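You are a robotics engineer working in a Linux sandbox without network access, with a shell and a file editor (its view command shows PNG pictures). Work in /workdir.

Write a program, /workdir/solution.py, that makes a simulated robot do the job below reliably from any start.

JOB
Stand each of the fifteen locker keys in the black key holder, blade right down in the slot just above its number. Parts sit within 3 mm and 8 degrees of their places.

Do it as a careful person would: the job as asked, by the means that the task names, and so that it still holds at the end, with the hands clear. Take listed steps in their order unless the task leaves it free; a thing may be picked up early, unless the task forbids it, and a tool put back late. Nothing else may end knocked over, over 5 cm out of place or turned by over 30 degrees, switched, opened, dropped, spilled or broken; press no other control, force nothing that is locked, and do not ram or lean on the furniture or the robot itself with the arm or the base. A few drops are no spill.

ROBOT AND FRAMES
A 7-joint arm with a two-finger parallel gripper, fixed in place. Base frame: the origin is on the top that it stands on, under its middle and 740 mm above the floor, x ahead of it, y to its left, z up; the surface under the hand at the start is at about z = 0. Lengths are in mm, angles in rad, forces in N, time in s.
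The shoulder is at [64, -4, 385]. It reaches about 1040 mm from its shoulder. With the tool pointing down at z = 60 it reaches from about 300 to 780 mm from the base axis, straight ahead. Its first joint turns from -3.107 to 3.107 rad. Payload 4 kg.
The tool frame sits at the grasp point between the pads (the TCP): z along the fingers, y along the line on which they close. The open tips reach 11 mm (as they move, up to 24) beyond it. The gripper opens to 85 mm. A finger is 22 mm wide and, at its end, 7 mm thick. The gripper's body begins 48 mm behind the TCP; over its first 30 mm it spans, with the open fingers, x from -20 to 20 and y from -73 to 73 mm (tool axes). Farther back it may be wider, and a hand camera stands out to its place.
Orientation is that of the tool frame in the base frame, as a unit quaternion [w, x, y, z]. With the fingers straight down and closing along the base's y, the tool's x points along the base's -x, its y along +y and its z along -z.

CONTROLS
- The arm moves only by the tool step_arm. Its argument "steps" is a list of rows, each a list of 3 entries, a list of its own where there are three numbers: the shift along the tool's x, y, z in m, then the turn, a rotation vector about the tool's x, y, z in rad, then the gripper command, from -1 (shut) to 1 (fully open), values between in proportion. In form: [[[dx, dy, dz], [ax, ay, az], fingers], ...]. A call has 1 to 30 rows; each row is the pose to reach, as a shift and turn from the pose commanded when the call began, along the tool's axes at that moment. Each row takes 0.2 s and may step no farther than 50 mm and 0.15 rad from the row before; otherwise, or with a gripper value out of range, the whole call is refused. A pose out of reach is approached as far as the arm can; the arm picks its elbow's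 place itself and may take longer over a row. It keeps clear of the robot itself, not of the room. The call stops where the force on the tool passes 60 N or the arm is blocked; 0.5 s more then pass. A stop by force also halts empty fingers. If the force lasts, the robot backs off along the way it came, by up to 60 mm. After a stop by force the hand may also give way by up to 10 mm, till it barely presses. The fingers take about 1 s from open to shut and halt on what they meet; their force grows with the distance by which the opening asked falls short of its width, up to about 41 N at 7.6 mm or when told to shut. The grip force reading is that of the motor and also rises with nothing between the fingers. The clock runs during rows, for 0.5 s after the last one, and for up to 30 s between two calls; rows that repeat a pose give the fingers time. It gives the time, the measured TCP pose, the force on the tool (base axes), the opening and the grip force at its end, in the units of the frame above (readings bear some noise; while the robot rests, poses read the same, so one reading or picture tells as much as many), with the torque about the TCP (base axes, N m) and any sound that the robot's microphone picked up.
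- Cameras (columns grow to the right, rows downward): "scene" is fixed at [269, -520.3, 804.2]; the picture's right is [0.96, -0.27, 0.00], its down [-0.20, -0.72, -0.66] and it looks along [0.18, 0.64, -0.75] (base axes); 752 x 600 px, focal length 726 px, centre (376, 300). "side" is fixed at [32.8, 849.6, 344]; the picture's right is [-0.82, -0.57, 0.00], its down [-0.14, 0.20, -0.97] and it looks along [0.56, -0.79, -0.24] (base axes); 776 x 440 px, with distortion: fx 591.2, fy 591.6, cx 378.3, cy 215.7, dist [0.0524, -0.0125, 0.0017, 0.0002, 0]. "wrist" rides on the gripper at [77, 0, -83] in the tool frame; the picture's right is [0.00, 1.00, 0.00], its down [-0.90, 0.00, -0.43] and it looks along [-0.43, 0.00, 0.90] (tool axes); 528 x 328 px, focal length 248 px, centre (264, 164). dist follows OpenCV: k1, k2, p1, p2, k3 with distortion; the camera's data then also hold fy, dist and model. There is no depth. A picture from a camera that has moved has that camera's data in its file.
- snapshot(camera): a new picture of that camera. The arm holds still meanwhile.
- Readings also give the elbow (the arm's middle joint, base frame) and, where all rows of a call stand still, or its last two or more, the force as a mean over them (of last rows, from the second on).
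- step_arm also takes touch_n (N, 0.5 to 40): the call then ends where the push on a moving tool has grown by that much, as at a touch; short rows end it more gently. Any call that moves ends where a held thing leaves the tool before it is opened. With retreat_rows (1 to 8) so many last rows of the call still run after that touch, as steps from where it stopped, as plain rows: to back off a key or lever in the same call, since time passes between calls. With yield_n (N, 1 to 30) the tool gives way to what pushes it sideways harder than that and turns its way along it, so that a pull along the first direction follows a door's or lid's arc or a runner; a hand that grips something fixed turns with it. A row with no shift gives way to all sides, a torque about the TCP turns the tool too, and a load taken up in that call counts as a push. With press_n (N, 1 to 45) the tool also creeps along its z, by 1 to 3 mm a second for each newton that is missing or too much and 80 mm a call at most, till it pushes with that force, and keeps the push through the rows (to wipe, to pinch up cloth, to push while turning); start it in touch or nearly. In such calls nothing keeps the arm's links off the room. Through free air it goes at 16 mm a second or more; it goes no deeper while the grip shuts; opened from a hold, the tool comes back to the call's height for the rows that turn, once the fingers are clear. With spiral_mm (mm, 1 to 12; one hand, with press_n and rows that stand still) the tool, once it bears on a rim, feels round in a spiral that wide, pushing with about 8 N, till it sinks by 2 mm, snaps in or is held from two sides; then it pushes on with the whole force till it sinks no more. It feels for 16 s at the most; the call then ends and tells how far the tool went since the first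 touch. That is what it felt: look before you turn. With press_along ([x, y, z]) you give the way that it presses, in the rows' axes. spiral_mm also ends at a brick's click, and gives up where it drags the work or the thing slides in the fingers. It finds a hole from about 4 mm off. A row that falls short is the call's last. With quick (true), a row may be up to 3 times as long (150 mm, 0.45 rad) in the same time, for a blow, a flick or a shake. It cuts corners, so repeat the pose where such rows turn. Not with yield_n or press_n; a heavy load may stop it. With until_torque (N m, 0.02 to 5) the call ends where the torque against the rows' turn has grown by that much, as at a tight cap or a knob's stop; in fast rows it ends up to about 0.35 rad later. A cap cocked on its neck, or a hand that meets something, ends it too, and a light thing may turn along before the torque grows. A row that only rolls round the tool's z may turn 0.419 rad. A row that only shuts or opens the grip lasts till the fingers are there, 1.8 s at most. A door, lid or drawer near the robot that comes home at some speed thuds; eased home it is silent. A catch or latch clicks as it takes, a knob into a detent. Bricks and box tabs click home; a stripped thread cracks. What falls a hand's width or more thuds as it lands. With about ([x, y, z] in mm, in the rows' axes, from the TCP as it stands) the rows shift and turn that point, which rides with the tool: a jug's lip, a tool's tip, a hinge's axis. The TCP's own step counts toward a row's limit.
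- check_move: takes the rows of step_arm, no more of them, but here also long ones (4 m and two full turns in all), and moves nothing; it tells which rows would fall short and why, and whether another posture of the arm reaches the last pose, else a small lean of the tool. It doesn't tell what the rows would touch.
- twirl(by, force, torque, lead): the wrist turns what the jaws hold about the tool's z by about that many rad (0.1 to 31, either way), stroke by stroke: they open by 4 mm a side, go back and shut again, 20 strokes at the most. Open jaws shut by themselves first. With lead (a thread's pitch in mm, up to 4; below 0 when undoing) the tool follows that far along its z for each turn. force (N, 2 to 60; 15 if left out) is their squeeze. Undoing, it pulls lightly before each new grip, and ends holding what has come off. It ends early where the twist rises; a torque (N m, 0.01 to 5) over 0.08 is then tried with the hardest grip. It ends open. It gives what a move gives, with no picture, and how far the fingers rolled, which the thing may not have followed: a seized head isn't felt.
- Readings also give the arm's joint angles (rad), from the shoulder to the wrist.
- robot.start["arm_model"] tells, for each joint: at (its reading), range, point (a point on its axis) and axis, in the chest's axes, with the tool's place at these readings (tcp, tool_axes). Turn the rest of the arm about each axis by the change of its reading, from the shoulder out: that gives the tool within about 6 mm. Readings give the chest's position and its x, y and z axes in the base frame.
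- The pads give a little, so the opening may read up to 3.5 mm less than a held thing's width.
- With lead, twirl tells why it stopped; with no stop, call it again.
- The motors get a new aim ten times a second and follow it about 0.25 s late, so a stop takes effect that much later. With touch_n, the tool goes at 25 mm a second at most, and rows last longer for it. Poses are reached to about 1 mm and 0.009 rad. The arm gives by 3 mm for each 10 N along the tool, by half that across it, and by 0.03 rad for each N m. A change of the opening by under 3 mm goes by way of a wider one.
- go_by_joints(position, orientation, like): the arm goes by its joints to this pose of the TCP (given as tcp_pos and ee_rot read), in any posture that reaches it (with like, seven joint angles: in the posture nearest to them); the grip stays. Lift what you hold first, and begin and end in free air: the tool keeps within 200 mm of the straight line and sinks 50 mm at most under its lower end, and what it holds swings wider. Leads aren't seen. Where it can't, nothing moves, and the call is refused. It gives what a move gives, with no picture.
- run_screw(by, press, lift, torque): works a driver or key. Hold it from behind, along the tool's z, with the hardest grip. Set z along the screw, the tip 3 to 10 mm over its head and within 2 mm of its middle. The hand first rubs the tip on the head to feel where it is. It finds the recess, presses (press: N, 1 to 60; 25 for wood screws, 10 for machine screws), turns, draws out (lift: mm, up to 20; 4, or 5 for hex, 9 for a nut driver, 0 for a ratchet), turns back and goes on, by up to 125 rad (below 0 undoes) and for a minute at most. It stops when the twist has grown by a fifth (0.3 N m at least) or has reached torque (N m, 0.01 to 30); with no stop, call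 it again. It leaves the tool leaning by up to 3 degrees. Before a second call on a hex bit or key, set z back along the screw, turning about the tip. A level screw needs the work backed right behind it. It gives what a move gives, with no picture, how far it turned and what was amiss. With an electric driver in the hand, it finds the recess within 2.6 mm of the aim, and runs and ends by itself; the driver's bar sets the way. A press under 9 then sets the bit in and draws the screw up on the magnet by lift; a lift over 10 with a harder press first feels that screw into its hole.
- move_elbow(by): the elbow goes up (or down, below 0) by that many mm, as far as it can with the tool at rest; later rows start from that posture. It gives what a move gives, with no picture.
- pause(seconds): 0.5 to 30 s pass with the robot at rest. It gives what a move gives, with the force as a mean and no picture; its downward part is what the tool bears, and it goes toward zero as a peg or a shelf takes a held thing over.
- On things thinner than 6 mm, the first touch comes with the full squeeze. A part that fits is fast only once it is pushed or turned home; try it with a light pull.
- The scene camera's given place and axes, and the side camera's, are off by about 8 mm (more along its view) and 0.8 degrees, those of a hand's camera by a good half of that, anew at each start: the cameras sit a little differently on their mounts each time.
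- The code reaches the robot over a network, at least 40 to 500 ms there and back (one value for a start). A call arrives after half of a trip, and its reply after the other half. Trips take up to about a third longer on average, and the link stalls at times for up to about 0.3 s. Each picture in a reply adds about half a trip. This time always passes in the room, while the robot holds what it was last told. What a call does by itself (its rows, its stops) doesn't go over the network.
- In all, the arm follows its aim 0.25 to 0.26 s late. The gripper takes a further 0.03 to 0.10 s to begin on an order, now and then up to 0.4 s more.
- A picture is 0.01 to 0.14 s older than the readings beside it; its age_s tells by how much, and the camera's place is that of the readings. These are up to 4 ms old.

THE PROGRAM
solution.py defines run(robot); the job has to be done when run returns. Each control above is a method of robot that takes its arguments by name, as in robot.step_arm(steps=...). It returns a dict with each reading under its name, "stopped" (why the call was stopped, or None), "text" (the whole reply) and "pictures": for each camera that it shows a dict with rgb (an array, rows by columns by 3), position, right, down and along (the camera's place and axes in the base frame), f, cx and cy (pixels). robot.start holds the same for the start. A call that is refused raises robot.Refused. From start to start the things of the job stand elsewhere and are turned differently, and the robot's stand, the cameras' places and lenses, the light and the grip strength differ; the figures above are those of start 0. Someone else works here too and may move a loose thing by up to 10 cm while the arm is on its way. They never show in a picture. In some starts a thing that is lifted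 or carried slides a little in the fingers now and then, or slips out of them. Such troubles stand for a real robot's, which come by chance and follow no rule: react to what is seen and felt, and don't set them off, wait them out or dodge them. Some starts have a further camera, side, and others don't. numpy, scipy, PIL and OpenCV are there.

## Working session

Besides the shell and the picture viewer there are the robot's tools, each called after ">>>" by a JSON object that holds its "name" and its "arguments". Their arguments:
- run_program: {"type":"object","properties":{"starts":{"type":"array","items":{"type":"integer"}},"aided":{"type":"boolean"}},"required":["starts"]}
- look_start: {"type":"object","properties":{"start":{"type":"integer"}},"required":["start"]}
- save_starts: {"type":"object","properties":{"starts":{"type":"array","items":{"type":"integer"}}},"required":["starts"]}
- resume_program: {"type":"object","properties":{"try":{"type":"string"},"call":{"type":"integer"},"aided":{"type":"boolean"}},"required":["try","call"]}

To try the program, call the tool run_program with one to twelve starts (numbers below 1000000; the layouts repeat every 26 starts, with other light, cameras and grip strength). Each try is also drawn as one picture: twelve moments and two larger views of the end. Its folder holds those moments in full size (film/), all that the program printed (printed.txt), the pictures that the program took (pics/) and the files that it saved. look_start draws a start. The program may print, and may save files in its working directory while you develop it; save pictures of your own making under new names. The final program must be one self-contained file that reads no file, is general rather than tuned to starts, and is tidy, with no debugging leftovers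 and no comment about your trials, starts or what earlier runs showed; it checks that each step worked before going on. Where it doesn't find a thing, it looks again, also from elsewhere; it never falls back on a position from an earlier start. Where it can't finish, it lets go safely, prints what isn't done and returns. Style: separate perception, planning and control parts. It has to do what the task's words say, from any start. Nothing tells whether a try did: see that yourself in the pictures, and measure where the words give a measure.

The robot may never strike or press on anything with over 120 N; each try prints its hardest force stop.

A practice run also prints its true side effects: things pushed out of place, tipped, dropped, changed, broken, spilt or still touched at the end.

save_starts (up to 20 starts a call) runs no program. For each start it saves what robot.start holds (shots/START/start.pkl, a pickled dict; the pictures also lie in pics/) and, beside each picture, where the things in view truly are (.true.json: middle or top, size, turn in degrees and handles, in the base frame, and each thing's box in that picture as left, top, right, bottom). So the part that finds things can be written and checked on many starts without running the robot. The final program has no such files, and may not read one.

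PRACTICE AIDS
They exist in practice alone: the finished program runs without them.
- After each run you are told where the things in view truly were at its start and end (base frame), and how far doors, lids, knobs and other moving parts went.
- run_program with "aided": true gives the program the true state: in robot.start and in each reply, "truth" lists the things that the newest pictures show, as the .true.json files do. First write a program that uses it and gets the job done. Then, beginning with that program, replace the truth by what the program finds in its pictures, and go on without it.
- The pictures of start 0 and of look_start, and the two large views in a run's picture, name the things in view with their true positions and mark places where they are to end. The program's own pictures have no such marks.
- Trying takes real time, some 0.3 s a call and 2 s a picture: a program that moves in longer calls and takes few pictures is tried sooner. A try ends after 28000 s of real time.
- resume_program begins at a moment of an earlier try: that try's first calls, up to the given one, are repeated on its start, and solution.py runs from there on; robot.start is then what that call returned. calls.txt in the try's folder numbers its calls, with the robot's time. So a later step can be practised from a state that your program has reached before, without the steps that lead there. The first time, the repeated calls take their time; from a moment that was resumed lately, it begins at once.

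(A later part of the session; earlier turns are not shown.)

View /workdir/pics/a.png

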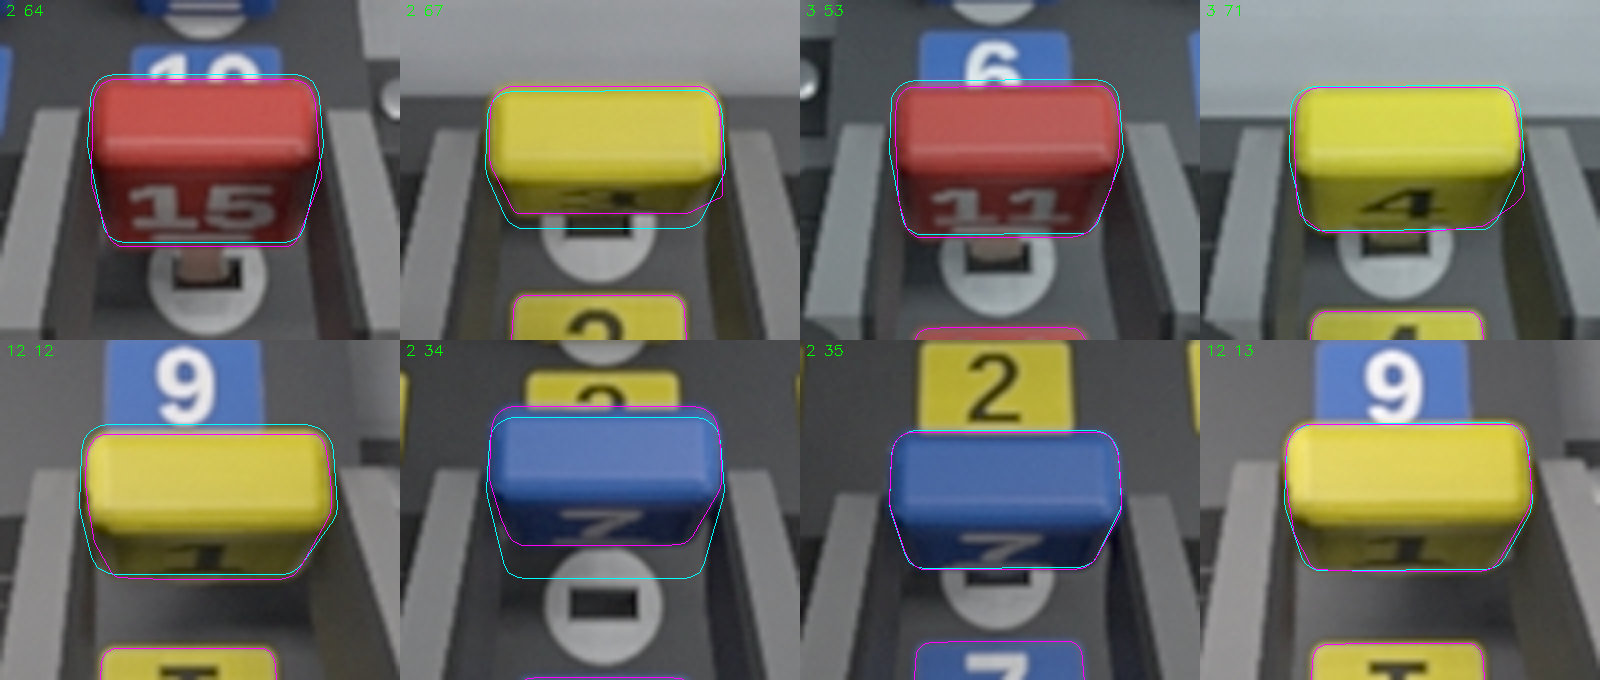

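```bash
cd /workdir && ls && wc -l src/*.py && cat src/a_base.py && cat build.sh ed.py
```

```text
build.sh
cal.py
cal0.pkl
dev.py
ed.py
holders.pkl
hv.py
kin.py
lay.py
o1
o2
pics
rep.sh
runs
shots
simplan.py
solution.py
src
start0
t.py
util.py
  182 src/a_base.py
  370 src/b_see.py
  423 src/c_plan.py
  333 src/d_control.py
   22 src/p1.py
   20 src/p2.py
   58 src/z_debug.py
 1408 total
"""Stands fifteen numbered locker keys in their slots of the key holder.

A lying key is pinched across its head with the hand leaning over it, so that a quarter turn about
the line of the jaws stands it blade down. A key that cannot be taken that way is first laid on a
free patch of the bench. Lengths are in mm; poses are 4 x 4 matrices in the base frame.
"""
from dataclasses import dataclass, field
from functools import cached_property
from itertools import product

import cv2
import numpy as np
from numpy.linalg import inv, norm
from scipy.ndimage import map_coordinates
from scipy.optimize import least_squares
from scipy.spatial.transform import Rotation

# ======================================================================================
# Shapes
# ======================================================================================

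NUMBERS = range(1, 16)
YELLOW, BLUE, RED = range(3)

# Key frame: from the middle of the head, x and y to the right and top of its number, z out of it.
HEAD = np.array([14.0, 15.0, 6.0])  # half sizes
HEAD_ROUNDING = 3.0
BLADE = np.array([4.0, 12.0, 1.3])  # half sizes
BLADE_MIDDLE = -HEAD[1] - BLADE[1]
BLADE_LENGTH = 2 * BLADE[1]

# Holder frame: from the mouth of the middle slot, x and y to the right and top of its numbers.
SLOT_PITCH = (52.0, 56.0)
HOLDER_HEIGHT = 32.0
HOLDER_BODY = ((-135, -97, -HOLDER_HEIGHT), (135, 80, 0))
HOLDER_LUGS = ((-158, -28, -HOLDER_HEIGHT), (158, 8, 7 - HOLDER_HEIGHT))
LABEL = np.array([14.5, 10.0, 0.0])  # half sizes
LABEL_OFFSET = np.array([0.0, -21.6, 0.0])

# The robot's stand in the base frame: foot, plate, the arm's column and the mast.
STAND = (((-112, -112, 0), (112, 112, 50)), ((-116, -137, 48), (116, 218, 85)),
         ((8, -52, 80), (112, 52, 440)), ((-98, 128, 80), (-22, 204, 1400)))
# The holder is screwed to the bench, so the room is known from it: two walls and the sign boards.
WALLS = (((-2000, 385, -99), (2000, 900, 2000)), ((-1000, -2000, -99), (-510, 900, 2000)),
         ((430, 165, -99), (2000, 400, 260)))
NEXT_WORKPLACE = (((405, -175, -99), (520, 165, 12)), ((515, -175, -99), (2000, 165, 50)))
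WORKPLACE = ((-400, -310), (330, 260))
SWEEP = ((0, -10), (0, -250), (280, -200), (280, 100), (0, 220), (-280, 150), (-280, -150))

CORNERS = np.array(list(product((-1.0, 1.0), repeat=3)))


def shift(x=0.0, y=0.0, z=0.0):
    pose = np.eye(4)
    pose[:3, 3] = x, y, z
    return pose


def make_pose(position, rotation):
    pose = shift(*position)
    pose[:3, :3] = rotation
    return pose


def turn(axis, degrees):
    return make_pose((0, 0, 0), Rotation.from_euler(axis, degrees, degrees=True).as_matrix())


def nudge(values):
    """Pose from a shift and a rotation vector in degrees."""
    return make_pose(values[:3], cv2.Rodrigues(np.radians(values[3:6]))[0])


def carry(pose, points):
    """Points of a frame, or of each of a stack of frames, in the frame above."""
    moved = np.asarray(points) @ np.swapaxes(pose[..., :3, :3], -1, -2)
    return moved + (pose[:3, 3] if pose.ndim == 2 else pose[..., None, :3, 3])


def offset(one, other):
    """The values of the nudge that leads from one pose to another."""
    step = inv(one) @ other
    return np.concatenate([step[:3, 3], Rotation.from_matrix(step[:3, :3]).as_rotvec(degrees=True)])


def gap(one, other):
    """Distance and angle in degrees between two poses."""
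    return tuple(norm(offset(one, other).reshape(2, 3), axis=1))


def unit(vectors):
    return vectors / np.maximum(norm(vectors, axis=-1, keepdims=True), 1e-9)


def box(frame, low, high):
    """A box as its middle's pose and its half sizes."""
    low, high = np.array(low, float), np.array(high, float)
    return frame @ shift(*(low + high) / 2), np.abs(high - low) / 2


def box_corners(pose, half):
    return carry(pose, CORNERS * half)


def plane_grid(half_x, half_y, step):
    """Points of the plane z = 0, in the order of a picture's pixels."""
    columns, rows = round(half_x / step), round(half_y / step)
    x, y = np.meshgrid(np.arange(-columns, columns + 1), np.arange(rows, -rows - 1, -1))
    return np.stack([x, y, 0 * x], -1) * step


def colour_of(number):
    return (number - 1) // 5


def slot_of(number):
    """The mouth of a number's slot in the holder frame."""
    row, column = divmod(number - 1, 5)
    return np.array([(column - 2) * SLOT_PITCH[0], (1 - row) * SLOT_PITCH[1], 0.0])


def seat_of(holder, number, backward=False):
    """The pose of a key that stands right down in its slot."""
    upright = turn("z", 180 * backward) @ turn("x", 90)
    return holder @ shift(*slot_of(number)) @ shift(z=HEAD[1]) @ upright


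def key_boxes(pose):
    return [(pose, HEAD), (pose @ shift(y=BLADE_MIDDLE), BLADE)]


def tip_reach(opening):
    """How far the finger tips, which swing on links, lie beyond the TCP."""
    return np.sqrt(57.0 ** 2 - (opening / 2 - 6) ** 2) - 32.8


def finger_boxes(opening):
    """Pad, its backing and the knuckle of both fingers, in the tool frame."""
    inner, tip = opening / 2, tip_reach(opening)
    parts = ((11, 7.5, 38, 0), (9, 13.5, 42, 6), (14, 31, 56, 44))
    return [box(np.eye(4), (-wide, side * inner, tip - root), (wide, side * (inner + thick), tip - end))
            for side in (-1, 1) for wide, thick, root, end in parts]



@dataclass
class Thing:
    """Something coloured on the bench that has not been read as a key."""
    colour: int
    place: np.ndarray


@dataclass
class World:
    """What is known of the bench: the poses of loose and of standing keys by number, and other things."""
    holder: np.ndarray
    mount: np.ndarray
    loose: dict = field(default_factory=dict)
    standing: dict = field(default_factory=dict)
    things: list = field(default_factory=list)

    @property
    def bench(self):
        return self.holder[2, 3] - HOLDER_HEIGHT

    def explains(self, thing, tolerance):
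        return any(colour_of(number) == thing.colour and norm(pose[:2, 3] - thing.place[:2]) < tolerance
                   for number, pose in self.loose.items())

    def holder_boxes(self):
        return [box(self.holder, *HOLDER_BODY)] + [(pose, HEAD) for pose in self.standing.values()]

    def fixtures(self):
        return [box(np.eye(4), *part) for part in STAND] + [box(self.holder, *wall) for wall in WALLS]

    def obstacles(self, without=None):
        boxes = self.fixtures() + self.holder_boxes() + [box(self.holder, *HOLDER_LUGS)]
        boxes += [part for number, pose in self.loose.items() if number != without for part in key_boxes(pose)]
        boxes += [box(shift(*thing.place[:2], self.bench), (-15, -15, 0), (15, 15, 40)) for thing in self.things]
        begin = carry(inv(self.holder), self.loose[without][:3, 3])[0] + 55 if without in self.loose else 0
        return boxes + [box(self.holder, (max(low[0], begin), *low[1:]), (max(high[0], begin), *high[1:]))
                        for low, high in NEXT_WORKPLACE]
#!/bin/sh
cd /workdir
cat src/a_base.py src/b_see.py src/c_plan.py src/d_control.py > solution.py
[ "$1" = final ] || cat src/z_debug.py $1 >> solution.py
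python3 -c "import solution" && rm -rf __pycache__
class F:
    def __init__(s,n): s.p=f'/workdir/src/{n}.py';s.s=open(s.p).read()
    def rep(s,a,b):
        assert s.s.count(a)==1,(s.s.count(a),a);s.s=s.s.replace(a,b);s.w()
    def between(s,a,b,new):
        assert s.s.count(a)==1,(s.s.count(a),a);i=s.s.index(a);j=s.s.index(b,i+1) if b else len(s.s);s.s=s.s[:i]+new+s.s[j:];s.w()
    def w(s): open(s.p,'w').write(s.s)
A,B,C,D,Z=map(F,('a_base','b_see','c_plan','d_control','z_debug'))
```

```bash
cd /workdir && cat src/d_control.py && cat src/z_debug.py
```

```text
# ======================================================================================
# Control
# ======================================================================================


class Trouble(Exception):
    """A step did not work."""


class Hand:
    """The robot's controls, with its latest readings and the pose that it was last told."""

    def __init__(self, robot):
        self.robot, self.grip, self.held_width = robot, 1.0, None
        self.note(robot.start, None)

    def note(self, reply, aim):
        """Keeps the readings of a reply and tells whether its call was stopped."""
        w, x, y, z = reply["ee_rot"]
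        self.tool = make_pose(reply["tcp_pos"], Rotation.from_quat([x, y, z, w]).as_matrix())
        self.joints, self.opening = np.array(reply["joint angles"]), reply["gripper_width"]
        arrived = aim is not None and not reply["stopped"] and max(gap(aim, self.tool)) < 4
        self.aim = aim if arrived else self.tool
        return bool(reply["stopped"])

    @property
    def holds(self):
        return self.held_width is not None and self.opening > self.held_width - 6

    def move(self, *targets, touch=8.0, pace=12.0):
        """Goes straight from pose to pose and tells whether something stopped the hand on the way."""
        poses = []
        for start, target in zip((self.aim, *targets), targets):
            distance, angle = gap(start, target)
            count = min(int(max(distance / pace, angle / 4)) + 1, 29 // len(targets))
            poses += [start @ nudge(offset(start, target) * row / count) for row in range(1, count + 1)]
        steps = [offset(self.aim, pose) for pose in poses]
        rows = [[(step[:3] / 1000).tolist(), np.radians(step[3:]).tolist(), self.grip] for step in steps]
        return self.note(self.robot.step_arm(steps=rows, **({"touch_n": touch} if touch else {})), targets[-1])

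    def rise(self, height):
        self.move(shift(z=height) @ self.aim, touch=None, pace=16.0)

    def go(self, pose, joints):
        """Goes by the joints to a posture and tells whether the arm was stopped."""
        x, y, z, w = Rotation.from_matrix(pose[:3, :3]).as_quat().tolist()
        try:
            reply = self.robot.go_by_joints(position=pose[:3, 3].tolist(), orientation=[w, x, y, z], like=joints.tolist())
        except self.robot.Refused:
            if np.abs(joints - self.joints).max() > 1.2:
                raise
            return self.move(pose, touch=None, pace=16.0)
        return self.note(reply, pose)

    def set_jaws(self, opening):
        self.grip, self.held_width = float(np.clip(opening / 42.5 - 1, -1, 1)), None
        self.note(self.robot.step_arm(steps=[[[0, 0, 0], [0, 0, 0], self.grip]]), self.aim)

    def close_on(self, width):
        self.set_jaws(0)
        self.held_width = width
        return self.holds and self.opening < width + 2.5

    def picture(self, camera):
        return self.robot.snapshot(camera=camera)["pictures"][camera]

    def look(self, mount):
        self.note(self.robot.pause(seconds=0.5), self.aim)
        return View(self.picture("wrist"), self.tool, mount, self.opening)


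# ======================================================================================
# The job
# ======================================================================================

def sights(distances, slants, bearings=range(0, 360, 30)):
    """Ways for the wrist camera to see a place, the first distance and slant being the best."""
    return [(distance, bearing, slant, abs(distance - distances[0]) / 60 + abs(slant - slants[0]) / 15)
            for distance, slant in product(distances, slants) for bearing in (bearings if slant else (0,))]


class Job:
    def __init__(self, robot):
        self.start, self.hand, self.arm = robot.start, Hand(robot), Arm(robot.start)
        self.failures = (Trouble, robot.Refused)
        self.fixed_cameras = [camera for camera in ("scene", "side") if camera in robot.start["pictures"]]
        self.world = self.planner = self.prints = self.held = None
        self.offsets = {}

    # Getting about

    def go_to(self, goal):
        """Brings the arm through free air to a posture."""
        hand = self.hand
        legs = self.planner.route(hand.joints, goal, hand.opening, self.held)
        if legs is None:
            raise Trouble("there is no free way for the arm")
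        for joints in legs:
            if hand.go(self.arm.forward(joints)[0], joints):
                raise Trouble("the arm was stopped on its way")
            self.check_hold()

    def check_hold(self):
        if self.held is not None and not self.hand.holds:
            raise Trouble("the key slipped out of the fingers")

    def look(self):
        return self.hand.look(self.world.mount)

    def look_at(self, target, ways, spins=range(0, 360, 30)):
        """The wrist camera's view of a place, or None where the arm cannot show it."""
        joints = self.planner.view(self.hand.joints, target, ways, spins)
        if joints is None:
            return None
        self.go_to(joints)
        return self.look()

    # Finding the holder

    def find_holder(self):
        """The holder's rough pose from any camera, if need be with the hand turned about."""
        pictures = self.start["pictures"]
        for attempt in range(8):
            for camera in (*self.fixed_cameras, "wrist"):
                holder = find_holder(View(self.hand.picture(camera) if attempt else pictures[camera]))
                if holder is not None:
                    return holder
            self.hand.move(shift(z=15) @ self.hand.tool @ turn("z", 40 * np.sign(self.start["joint angles"][6])))
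        raise Trouble("the key holder was not found")

    def measure_holder(self):
        """Looks at the holder from several sides to fix its pose, the camera's mount and the prints."""
        given_mount = inv(self.hand.tool) @ View.given_pose(self.start["pictures"]["wrist"])
        world = self.world = World(self.find_holder(), given_mount)
        self.planner = Planner(self.arm, world)
        tour = [(sights((300, 260, 340), (0, 12, 24)), range(0, 360, 30))]
        tour += [(sights((200, 230), (30, 20, 10), range(bearing - 30, bearing + 31, 30)), range(spin - 30, spin + 31, 30))
                 for bearing, spin in ((270, 0), (0, 90), (90, 180), (180, 270))]
        tour += [(sights((190, 220), (0, 12, 24)), (0, 180))]
        views = []
        for ways, spins in tour * 2:
            view = self.look_at(world.holder[:3, 3], ways, spins) or self.look_at(world.holder[:3, 3], ways)
            if view is None:
                continue
            views.append(view)
            if len(find_slots(view, world.holder)) < 8 and (seen := find_holder(view)) is not None:
                world.holder = seen
            if len(views) >= len(tour):
                world.holder, world.mount, agreeing = calibrate(views, world.holder, given_mount)
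                self.prints = learn_prints(views, world.holder)
                if agreeing >= 5 and len(self.prints) == len(NUMBERS):
                    return views
        raise Trouble("the key holder could not be measured")

    # Finding the keys

    def missing(self):
        return [number for number in NUMBERS if number not in self.world.loose and number not in self.world.standing]

    def hints(self):
        """Coloured things that the fixed cameras see on the bench."""
        things = []
        for camera in self.fixed_cameras[:1]:
            view = View(self.hand.picture(camera))
            if camera not in self.offsets and (seen := find_holder(View(self.start["pictures"][camera]))) is not None:
                self.offsets[camera] = self.world.holder @ inv(seen)
            view.pose = self.offsets.get(camera, np.eye(4)) @ view.pose
            things += coloured_things(view, self.world)
        return things

    def inspect(self, place, distances=(190, 230, 270)):
        view = self.look_at(place, sights(distances, (0, 15, 30, 42)))
        if view is not None:
            update_world(self.world, view, self.prints)

    def search(self, wanted):
        """Looks for lost keys: where something of their colour shows, then all over the workplace."""
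        def colours():
            return {colour_of(number) for number in self.missing() if number in wanted}

        if not colours():
            return
        world, visited, hints = self.world, [], self.hints()
        sweep = list(carry(world.holder, [(x, y, -HOLDER_HEIGHT) for x, y in SWEEP]))
        while colours():
            places = [thing.place for thing in world.things + hints
                      if thing.colour in colours() and not world.explains(thing, 25)
                      and all(norm(thing.place - place) > 30 for place in visited)]
            if places and len(visited) < 30:
                visited.append(min(places, key=lambda place: norm(place - world.holder[:3, 3])))
                self.inspect(visited[-1])
            elif sweep:
                self.inspect(sweep.pop(0), (280, 320, 240))
            else:
                return

    # Handling a key

    def plan(self, number):
        joints = self.hand.joints
        transfer = self.planner.to_holder(joints, number) or self.planner.to_bench(joints, number)
        if transfer is None:
            raise Trouble("the hand cannot get at the key")
        return transfer

    def approach(self, number):
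        """Hovers over a key, following it if it has been moved. Returns the transfer for it."""
        world = self.world
        for _ in range(5):
            self.search([number])
            if number not in world.loose:
                break
            expected, transfer = world.loose[number], self.plan(number)
            self.hand.set_jaws(transfer.grasp.width + JAW_SLACK)
            self.go_to(transfer.take_joints)
            view = self.look()
            pose = refind_key(view, self.prints, number, expected)
            del world.loose[number]
            update_world(world, view, self.prints)
            if pose is not None:
                world.loose[number] = pose
                return transfer
        raise Trouble("the key was not found")

    def take(self, number, grasp):
        hand, pose = self.hand, self.world.loose[number]
        target = pose @ grasp.tool
        hand.move(shift(z=25) @ target, shift(z=0.3) @ target)
        if 0.9 < gap(hand.tool, target)[0] < 3:
            hand.move(hand.aim @ inv(hand.tool) @ target)
        tool = hand.tool
        if gap(tool, target)[0] > 2.5:
            raise Trouble("the hand met something beside the key")
        del self.world.loose[number]
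        if not hand.close_on(grasp.width):
            self.let_go(grasp.width + JAW_SLACK, HOVER)
            raise Trouble("the fingers did not close on the key")
        self.held = centred(inv(tool) @ pose, grasp)
        hand.rise(HOVER)
        self.check_hold()

    def line_up(self, number, seat):
        """Brings the held key over its slot, going by how it is seen to sit in the fingers."""
        hand, pose = self.hand, inspection_pose(self.world.holder, seat)
        for _ in range(4):
            if hand.move(pose @ inv(self.held)):
                raise Trouble("the hand was stopped over the slot")
            view = self.look()
            self.check_hold()
            seen = fit_head(view, number, view.tool @ self.held)
            if seen is None:
                raise Trouble("the key does not show in the fingers")
            self.held = inv(view.tool) @ seen
            if not self.planner.can_seat(hand.joints, seat, self.held):
                raise Trouble("the key has slid too far in the fingers")
            distance, angle = gap(seen, pose)
            if distance < 3.5 and angle < 4:
                return
        raise Trouble("the key does not keep still in the fingers")

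    def stand(self, number, seat):
        hand = self.hand
        for _ in range(3):
            self.line_up(number, seat)
            seated = seat @ inv(self.held)
            hand.move(shift(z=AIM - 3) @ seated)
            hand.move(shift(z=-2) @ seated, touch=5.0, pace=3.0)
            self.check_hold()
            if hand.tool[2, 3] - seated[2, 3] < 3:
                break
            hand.move(shift(z=AIM) @ seated, touch=None)
        else:
            raise Trouble("the key does not go into its slot")
        self.let_go(RELEASE, ENTRY)
        self.world.standing[number] = seat
        fit_head(self.look(), number, seat)

    def lay(self, number, pose):
        down = pose @ inv(self.held)
        if not self.hand.move(shift(z=6) @ down, touch=4.0):
            self.hand.move(shift(z=-0.3) @ down, touch=4.0, pace=2.0)
        self.let_go(self.hand.opening + JAW_SLACK, HOVER)
        self.world.loose[number] = pose

    def let_go(self, opening, height):
        self.held = None
        self.hand.set_jaws(opening)
        self.hand.rise(height)

    def put_away(self, number):
        """Brings a key to its slot, by way of the bench if need be."""
        for _ in range(4):
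            transfer = self.approach(number)
            self.take(number, transfer.grasp)
            self.go_to(transfer.goal_joints)
            if transfer.into_holder:
                return self.stand(number, transfer.goal)
            self.lay(number, transfer.goal)
        raise Trouble("the key could not be laid ready")

    def recover(self, number):
        """Gets the hand back into free air, and a key that it still holds onto the bench."""
        hand = self.hand
        if not hand.holds:
            self.held = None
        hand.rise(max(self.world.bench + 120 - hand.tool[2, 3], 5))
        if self.held is not None:
            transfer = self.planner.put_down(hand.joints, number, Grasp(inv(self.held), hand.held_width))
            if transfer is None:
                raise Trouble("there is no place to lay the key down")
            self.go_to(transfer.goal_joints)
            self.lay(number, transfer.goal)
        else:
            hand.set_jaws(70)

    def work(self):
        for view in self.measure_holder():
            update_world(self.world, view, self.prints)
        self.search(NUMBERS)
        for number in [*NUMBERS] * 3:
            if number not in self.world.standing:
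                try:
                    self.put_away(number)
                except self.failures as failure:
                    print(f"Key {number}: {failure}")
                    self.recover(number)
        for bearing in (270, 90):
            self.look_at(self.world.holder[:3, 3], sights((230,), (45, 35), (bearing,)))


def run(robot):
    Job(robot).work()


# ---- development logging ----
import pickle, time, traceback
np.set_printoptions(precision=2, suppress=True, linewidth=200)
_LOG = []
_print = print
def print(*a):
    with open('dbg.txt', 'a') as f: _print(*a, file=f)
    if str(a[0])[:1].isupper() or 'REFUSED' in str(a): _print(*a)
_J = []
def _d6(a, b):
    s = inv(a) @ b
    return np.r_[s[:3, 3], np.degrees(Rotation.from_matrix(s[:3, :3]).as_rotvec())]
class _Robot:
    def __init__(s, r): s.r = r; s.start = r.start; s.Refused = r.Refused; s.n = 0
    def __getattr__(s, name):
        def call(**k):
            s.n += 1
            try: x = getattr(s.r, name)(**k)
            except s.Refused as e: print(s.n, name, 'REFUSED', e); raise
            if name == 'snapshot':
                j = _J[0]
                _LOG.append(dict(n=s.n, cam=k['camera'], pic=dict(x['pictures'][k['camera']]), tool=j.hand.tool, opening=j.hand.opening, held=j.held, world=pickle.loads(pickle.dumps({**vars(j.world), 'things': [vars(t) for t in j.world.things]})) if j.world else None, truth=x.get('truth')))
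                print(f'  [{s.n}] pic{len(_LOG) - 1}', k['camera'])
            elif name != 'pause':
                e = f"dq {np.abs(np.array(k['like']) - x['joint angles']).max():.2f}" if 'like' in k else ''
                print(f"  [{s.n}] {name[:4]} t{x['time']} p{np.array(x['tcp_pos'])} f{np.array(x['ft_force'])} w{x['gripper_width']} {e}", 'STOP ' + str(x['stopped']) if x['stopped'] else '', *[l for l in x['text'].split('\n') if 'sound' in l or 'heard' in l])
            return x
        return call
def _wrap(owner, name, show):
    f = owner[name] if isinstance(owner, dict) else getattr(owner, name)
    def g(*a, **k):
        r = f(*a, **k); print(name, show(r, *a, **k)); return r
    if isinstance(owner, dict): owner[name] = g
    else: setattr(owner, name, g)
_G = globals()
_wrap(_G, 'fit_head', lambda r, v, n, p, *a, **k: (n, None if r is None else _d6(p, r)))
_wrap(_G, 'refind_key', lambda r, v, pr, n, p: (n, None if r is None else _d6(p, r), round(fit_print([v], pr, n, p, (0, 1, 5))[0], 2)))
_wrap(_G, 'calibrate', lambda r, v, h, m: (r[0][:3, 3], _d6(m, r[1]), r[2], len(v)))
_wrap(_G, 'update_world', lambda r, w, *a: (sorted(w.loose), [(t.colour, carry(inv(w.holder), t.place).round().tolist()) for t in w.things]))
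_wrap(Job, 'plan', lambda t, j, n: f"KEY {n} {'holder' if t.into_holder else 'bench'} w{t.grasp.width} spin{np.degrees(np.arctan2(t.grasp.tool[1,1],t.grasp.tool[0,1])):.0f} lean{np.degrees(np.arcsin(-t.grasp.tool[2,0])):.0f} cost{t.cost:.1f} at{carry(inv(j.world.holder), j.world.loose[n][:3,3])}")
_mv = Hand.move
def _m(s, *t, **k):
    r = _mv(s, *t, **k)
    if k.get('touch') == 5.0: print('   seat err', (s.tool - t[-1])[:3, 3] - (0, 0, 2))
    return r
Hand.move = _m
_init = Job.__init__
def _i(s, r): _J.append(s); _init(s, r)
Job.__init__ = _i
_run = run
def run(robot):
    t = time.time()
    try: _run(_Robot(robot))
    except Exception: print('CRASH', traceback.format_exc())
    _print('real', time.time() - t, 'cpu', time.process_time())
    pickle.dump(dict(log=_LOG, prints=_J[0].prints), open('log.pkl', 'wb'))
```

```bash
cd /workdir && cat src/b_see.py
```

```text
# ======================================================================================
# Perception
# ======================================================================================

SHADED_RIM = 0.4  # pixels by which the colour of a shaded edge falls short of the true outline
PRINT_STEP = 0.5
PRINT_GRID = plane_grid(11, 11, PRINT_STEP)


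@dataclass
class Blob:
    colour: int
    outline: np.ndarray
    middle: np.ndarray
    area: float


class View:
    """A picture with its camera. A wrist picture also knows the pose and opening of the hand."""

    def __init__(self, picture, tool=None, mount=None, opening=None):
        self.picture, self.tool, self.opening = picture, tool, opening
        self.pose = self.given_pose(picture) if tool is None else tool @ mount
        self.focal = np.array([picture["f"], picture.get("fy", picture["f"])], float)
        self.centre = np.array([picture["cx"], picture["cy"]], float) - 0.5
        self.bulge = picture["dist"][0] if "dist" in picture else 0.0
        self.shape = picture["rgb"].shape[:2]

    @staticmethod
    def given_pose(picture):
        axes = np.stack([picture[name] for name in ("right", "down", "along")], 1)
        return make_pose(picture["position"], Rotation.from_matrix(axes).as_matrix())

    @property
    def eye(self):
        return self.pose[:3, 3]

    def project(self, points):
        local = (np.asarray(points) - self.eye) @ self.pose[:3, :3]
        flat = local[..., :2] / np.maximum(local[..., 2:], 1.0)
        spread = np.minimum((flat ** 2).sum(-1, keepdims=True), 1.0)
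        return flat * (1 + self.bulge * spread) * self.focal + self.centre

    def rays(self, pixels):
        flat = (np.asarray(pixels) - self.centre) / self.focal
        flat = flat / (1 + self.bulge * (flat ** 2).sum(-1, keepdims=True))
        return unit(flat @ self.pose[:3, :2].T + self.pose[:3, 2])

    def on_level(self, pixels, height):
        """Where the rays through some pixels come down to a height."""
        rays = self.rays(pixels)
        return self.eye + rays * (height - self.eye[2]) / np.minimum(rays[..., 2:], -1e-3)

    def pixel_size(self, point):
        return (point - self.eye) @ self.pose[:3, 2] / self.focal[0]

    def sample(self, image, points):
        pixels = self.project(points)
        return map_coordinates(image, [pixels[..., 1], pixels[..., 0]], order=1, output=np.float32)

    def cover(self, boxes, grow=0.0):
        """Mask of the pixels that some boxes cover."""
        mask = np.zeros(self.shape, np.uint8)
        for pose, half in boxes:
            pixels = self.project(box_corners(pose, half + grow)).clip(-3e4, 3e4)
            cv2.fillConvexPoly(mask, cv2.convexHull(np.round(pixels).astype(np.int32)), 1)
        return mask > 0

    @cached_property
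    def unhidden(self):
        """1 where the fingers leave the view free."""
        fingers = [] if self.tool is None else finger_boxes(self.opening)
        return 1 - self.cover([(self.tool @ pose, half) for pose, half in fingers], 1.5).astype(np.float32)

    def shows(self, points):
        return self.sample(self.unhidden, points).min() > 0.99

    @cached_property
    def rgb(self):
        """The picture with its colour cast taken out."""
        rgb = np.asarray(self.picture["rgb"], np.float32)
        pixels = rgb[::4, ::4].reshape(-1, 3)
        greys = pixels[(np.ptp(pixels, axis=1) < 0.3 * pixels.max(1)) & (pixels.min(1) > 25)]
        if len(greys) < 100:
            return rgb
        return rgb / np.median(greys / greys.mean(1, keepdims=True), axis=0)

    @cached_property
    def tints(self):
        """How strongly yellow, blue and red each pixel is."""
        red, green, blue = np.moveaxis(self.rgb, -1, 0)
        return np.stack([np.minimum(red, green) - blue, blue - (2 * red + green) / 3, red - np.maximum(green, blue)])

    @cached_property
    def colours(self):
        """Masks of the yellow, blue and red pixels."""
        tints = np.stack([cv2.GaussianBlur(tint, (0, 0), 0.7) for tint in self.tints])
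        strong = tints.max(0) > 5 + 0.27 * cv2.GaussianBlur(self.rgb.max(2), (0, 0), 0.7)
        return [strong & (tints.argmax(0) == colour) for colour in (YELLOW, BLUE, RED)]

    @cached_property
    def inks(self):
        """For each colour of ground, an image in which the print on it is bright."""
        red, green, blue = np.moveaxis(self.rgb, -1, 0)
        return [-(red + green) / 2, (red + green) / 2, (green + blue) / 2]

    def blobs(self, ignore=None):
        found = []
        for colour, mask in enumerate(self.colours):
            mask = (mask if ignore is None else mask & ~ignore).astype(np.uint8)
            mask = cv2.morphologyEx(mask, cv2.MORPH_CLOSE, np.ones((3, 3), np.uint8))
            for contour in cv2.findContours(mask, cv2.RETR_EXTERNAL, cv2.CHAIN_APPROX_SIMPLE)[0]:
                hull = cv2.convexHull(contour)
                moments = cv2.moments(hull)
                if moments["m00"] >= 20:
                    middle = np.array([moments["m10"], moments["m01"]]) / moments["m00"]
                    found.append(Blob(colour, hull[:, 0].astype(float), middle, moments["m00"]))
        return found


def find_holder(view):
    """The holder's rough pose from its three rows of coloured labels, or None."""
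    blobs = view.blobs()
    if len(blobs) < 9:
        return None
    seen = np.array([complex(*view.on_level(blob.middle, HOLDER_HEIGHT)[:2]) for blob in blobs])
    labels = np.array([complex(*(slot_of(number) + LABEL_OFFSET)[:2]) for number in NUMBERS])
    unlike = np.array([[1e3 * (blob.colour != colour_of(number)) for blob in blobs] for number in NUMBERS])
    best, most = None, 8
    for first, second in product(range(len(blobs)), repeat=2):
        step = seen[second] - seen[first]
        if blobs[first].colour != blobs[second].colour or abs(abs(step) - SLOT_PITCH[0]) > 9:
            continue
        for column in range(4):
            heading = step / abs(step)
            origin = seen[first] - heading * labels[5 * blobs[first].colour + column]
            for tolerance in (14, 11, 9):
                misses = np.abs((origin + heading * labels)[:, None] - seen) + unlike
                hits = np.flatnonzero(misses.min(1) < tolerance)
                if len(hits) < 4:
                    break
                model, found = labels[hits], seen[misses.argmin(1)[hits]]
                heading = np.exp(1j * np.angle(np.vdot(model - model.mean(), found - found.mean())))
                origin = found.mean() - heading * model.mean()
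            if len(hits) > most and {0, 4} <= set(hits % 5):
                most = len(hits)
                best = shift(origin.real, origin.imag, HOLDER_HEIGHT) @ turn("z", np.angle(heading, deg=True))
    return best


def find_slots(view, holder):
    """Pixels of the slot mouths that show near where the holder's pose puts them, by number."""
    step = 0.25
    x, y, _ = np.moveaxis(plane_grid(11.5, 11.5, step), -1, 0)
    ring = (np.hypot(x, y) < 10) & ((np.abs(x) > 5.8) | (np.abs(y) > 2.7))
    ring = cv2.GaussianBlur(ring.astype(np.float32), (0, 0), 2.5)
    grey, window, found = view.rgb.min(2), plane_grid(24, 24, step), {}
    for number in NUMBERS:
        mouth = holder @ shift(*slot_of(number))
        scores = cv2.matchTemplate(view.sample(grey, carry(mouth, window)), ring, cv2.TM_CCOEFF_NORMED)
        _, peak, _, (column, row) = cv2.minMaxLoc(scores[1:-1, 1:-1])
        around = scores[row:row + 3, column:column + 3]
        if peak < 0.88 or around.max() > peak:
            continue
        fine = [(low - high) / (2 * (low + high - 2 * top) - 1e-9) for low, top, high in (around[1], around[:, 1])]
        right, down = (np.add((column + 1, row + 1), fine) - len(scores) // 2) * step
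        mouth = mouth @ shift(right, -down)
        if view.shows(carry(mouth, plane_grid(10, 10, 5))):
            found[number] = view.project(mouth[:3, 3])
    return found


def calibrate(views, holder, mount):
    """Fits the holder's pose and the wrist camera's mount to the slots in several wrist views.

    Returns both and the number of views that agree with them; the views get their fitted poses.
    """
    sightings = [(view, slots) for view in views if len(slots := find_slots(view, holder)) >= 4]

    def unpack(values):
        return holder @ nudge([*values[:3], 0, 0, values[3]]), mount @ nudge(values[4:])

    def misses(values):
        fitted_holder, fitted_mount = unpack(values)
        for view in views:
            view.pose = view.tool @ fitted_mount
        return [(view.project(carry(fitted_holder, [slot_of(number) for number in slots]))
                 - list(slots.values())).ravel() for view, slots in sightings]

    trust = np.array([0.001, 0.001, 0.1, 0.001, 0.1, 0.1, 0.1, 0.6, 0.6, 0.6])
    fit = least_squares(lambda values: np.concatenate([*misses(values), trust * values]), np.zeros(10),
                        loss="soft_l1", f_scale=0.4)
    return *unpack(fit.x), sum(np.median(np.abs(miss)) < 0.6 for miss in misses(fit.x))


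def standardised(values):
    values = values - values.mean()
    return values / max(norm(values), 1e-6)


def learn_prints(views, holder):
    """What the face of each key shows: the number of its label on the holder, underlined."""
    x, y, _ = np.moveaxis(PRINT_GRID, -1, 0)
    underline = np.clip((7.05 - np.abs(x)) / PRINT_STEP, 0, 1) * np.clip((1.1 - np.abs(y + 7.7)) / PRINT_STEP, 0, 1)
    underline = cv2.GaussianBlur(underline, (0, 0), 0.9)
    prints = {}
    for number in NUMBERS:
        on_label = (PRINT_GRID - (0, 1.9, 0)) / (0.98 if number < 10 else 0.89)
        inside = (np.abs(on_label[..., :2]) < LABEL[:2] - 1.5).all(-1)
        points = carry(holder, slot_of(number) + LABEL_OFFSET + on_label[inside])
        clear = sorted((view for view in views if view.shows(points)), key=lambda view: norm(view.eye - points[0]))
        if clear:
            ink = np.mean([standardised(view.sample(view.inks[colour_of(number)], points)) for view in clear[:3]], 0)
            ground, full = np.percentile(ink, (25, 97))
            face = underline.copy()
            face[inside] += (ink - ground) / (full - ground)
            prints[number] = face.astype(np.float32)
    return prints


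def fit_print(views, prints, number, pose, free):
    """Moves a key's pose along some of its six freedoms till its print matches the views best.

    Returns the correlation and the pose.
    """
    wanted = standardised(prints[number].ravel())
    face = PRINT_GRID.reshape(-1, 3) + (0, 0, HEAD[2])

    def moved(values):
        return pose @ nudge(values @ np.eye(6)[list(free)])

    def misses(values):
        points = carry(moved(values), face)
        return np.concatenate([standardised(view.sample(view.inks[colour_of(number)], points)) - wanted
                               for view in views]).astype(float)

    def slopes(values):
        return np.stack([(misses(values + step) - misses(values - step)) / 0.6 for step in 0.3 * np.eye(len(free))], 1)

    fit = least_squares(misses, np.zeros(len(free)), slopes, max_nfev=20, ftol=1e-3)
    return 1 - fit.cost / len(views), moved(fit.x)


def read_keys(view, prints, numbers, around, radius):
    """The keys whose prints lie in the plane of a key's face at `around`, within a radius of it.

    Returns their poses by number.
    """
    window = plane_grid(11 + radius, 11 + radius, PRINT_STEP) + (0, 0, HEAD[2])
    ink, best = view.inks[colour_of(numbers[0])], {}
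    for angle in range(0, 360, 10):
        frame = around @ turn("z", angle)
        patch = view.sample(ink, carry(frame, window))
        for number in numbers:
            scores = cv2.matchTemplate(patch, prints[number], cv2.TM_CCOEFF_NORMED)
            _, score, _, at = cv2.minMaxLoc(np.where(scores < 0.999, scores, 0))
            if score > best.get(number, (0.55,))[0]:
                right, down = (np.array(at) - len(scores) // 2) * PRINT_STEP
                best[number] = score, frame @ shift(right, -down)
    fits = {number: fit_print([view], prints, number, pose, (0, 1, 5)) for number, (_, pose) in best.items()}
    keys = {}
    for number, (score, pose) in fits.items():
        rivals = [rival for other, (rival, place) in fits.items() if other != number and gap(pose, place)[0] < 15]
        if score > max(0.8, max(rivals, default=0) + 0.03) and view.shows(carry(pose, PRINT_GRID + (0, 0, HEAD[2]))):
            keys[number] = pose
    return keys


def head_outline(view, pose):
    """Pixels round the eight rounded corners of a key's head."""
    centres = carry(pose, CORNERS * (HEAD - HEAD_ROUNDING))
    rays = unit(centres - view.eye)
    across = unit(np.cross(rays, view.pose[:3, 1]))
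    angles = np.linspace(0, 2 * np.pi, 24, endpoint=False)[:, None, None]
    rims = centres + HEAD_ROUNDING * (np.cos(angles) * across + np.sin(angles) * np.cross(rays, across))
    return view.project(rims).reshape(-1, 2)


def sharp_outline(view, blob):
    """A head's outline to a fraction of a pixel, without the glow that it casts on the pads and the blade."""
    zoom = 4
    low = np.maximum(blob.outline.min(0).astype(int) - 6, 0)
    high = blob.outline.max(0).astype(int) + 7

    def enlarged(image):
        image = cv2.GaussianBlur(image, (0, 0), 0.6)[low[1]:high[1], low[0]:high[0]]
        return cv2.resize(image, None, fx=zoom, fy=zoom, interpolation=cv2.INTER_LINEAR)

    def disc(pixels):
        return cv2.getStructuringElement(cv2.MORPH_ELLIPSE, (pixels * zoom + 1,) * 2)

    tint = enlarged(view.tints[blob.colour])
    purity = tint / (enlarged(view.rgb.max(2)) + 5)
    inside = np.zeros(tint.shape, np.uint8)
    cv2.fillConvexPoly(inside, np.round((blob.outline - low + 0.5) * zoom - 0.5).astype(np.int32), 1)
    core = cv2.morphologyEx(inside * (purity > 0.75 * np.percentile(purity[inside > 0], 60)), cv2.MORPH_OPEN, disc(1))
    level = cv2.dilate(tint * core, disc(5))
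    head = cv2.dilate(core, disc(4)) * (tint > np.maximum(level / 2, 4))
    spans = head.shape[1] - head.argmax(1) - head[:, ::-1].argmax(1)
    points = cv2.findNonZero(head * (spans > 0.4 * zoom * np.ptp(blob.outline[:, 0]))[:, None])
    return blob.outline if points is None else (cv2.convexHull(points)[:, 0] + 0.5) / zoom - 0.5 + low


def fit_head(view, number, pose):
    """Fits an upright key, which can slide and pivot between the jaws, to the outline of its head.

    The lower corners lie in the shade of the pads and are left out. Returns the pose, or None
    where no such head shows near the given one.
    """
    expected = view.project(pose[:3, 3])
    size = view.pixel_size(pose[:3, 3])
    blobs = [blob for blob in view.blobs() if blob.colour == colour_of(number)
             and norm(blob.middle - expected) * size < 20 and blob.area * size ** 2 > 220]
    if not blobs:
        return None
    angles = np.radians([0, 0, 88, 90, 92, 180, 180, 200, 250, 270, 290, 340])
    directions = np.stack([np.cos(angles), np.sin(angles)])
    outline = sharp_outline(view, min(blobs, key=lambda blob: norm(blob.middle - expected)))
    extents = (outline @ directions).max(0) + SHADED_RIM * (directions[1] > -0.5)
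    trust = np.array([0.8, 0.5, 0.3, 0.12])

    def misses(values):
        model = (head_outline(view, pose @ nudge([*values, 0, 0])) @ directions).max(0)
        return np.concatenate([model - extents, trust * values])

    fit = least_squares(misses, np.zeros(4), loss="soft_l1", f_scale=0.6)
    return pose @ nudge([*fit.x, 0, 0]) if np.abs(fit.fun[:len(angles)]).mean() < 1.0 else None


def refind_key(view, prints, number, pose):
    """The exact pose of a key that still lies about where it was, or None."""
    score, found = fit_print([view], prints, number, pose, (0, 1, 5))
    distance, angle = gap(pose, found)
    return found if score > 0.8 and distance < 4 and angle < 6 else None


def coloured_things(view, world):
    """All that shows on the bench in the colour and about the size of a key."""
    things = []
    for blob in view.blobs(ignore=view.cover(world.holder_boxes(), 1.5)):
        place = view.on_level(blob.middle, world.bench + HEAD[2] + 1)
        x, y, _ = carry(inv(world.holder), place)
        if 130 < blob.area * view.pixel_size(place) ** 2 < 4000 and abs(x) < 520 and -450 < y < 390:
            things.append(Thing(blob.colour, place))
    return things


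def update_world(world, view, prints):
    """Brings the loose keys and other things up to date with a wrist view."""
    free = view.unhidden * ~view.cover(world.holder_boxes(), 3)

    def in_sight(place):
        return view.pixel_size(place) < 1.5 and view.sample(free, place + plane_grid(16, 16, 8)).min() > 0.99

    def legible(place):
        return view.pixel_size(place) / unit(view.eye - place)[2] < 1.9

    things = [thing for thing in coloured_things(view, world) if view.pixel_size(thing.place) < 1.7]
    for number, pose in list(world.loose.items()):
        if in_sight(pose[:3, 3]) and not any(thing.colour == colour_of(number) and norm(thing.place - pose[:3, 3]) < 15
                                             for thing in things):
            del world.loose[number]
    for thing in things:
        if legible(thing.place):
            numbers = [number for number in NUMBERS if colour_of(number) == thing.colour]
            keys = read_keys(view, prints, numbers, shift(*thing.place[:2], world.bench + HEAD[2]), 9)
            world.loose.update({number: pose for number, pose in keys.items() if number not in world.standing})
    things = [thing for thing in things if in_sight(thing.place)] + [thing for thing in world.things if not in_sight(thing.place)]
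    world.things = [thing for thing in things if not world.explains(thing, 20)]
```

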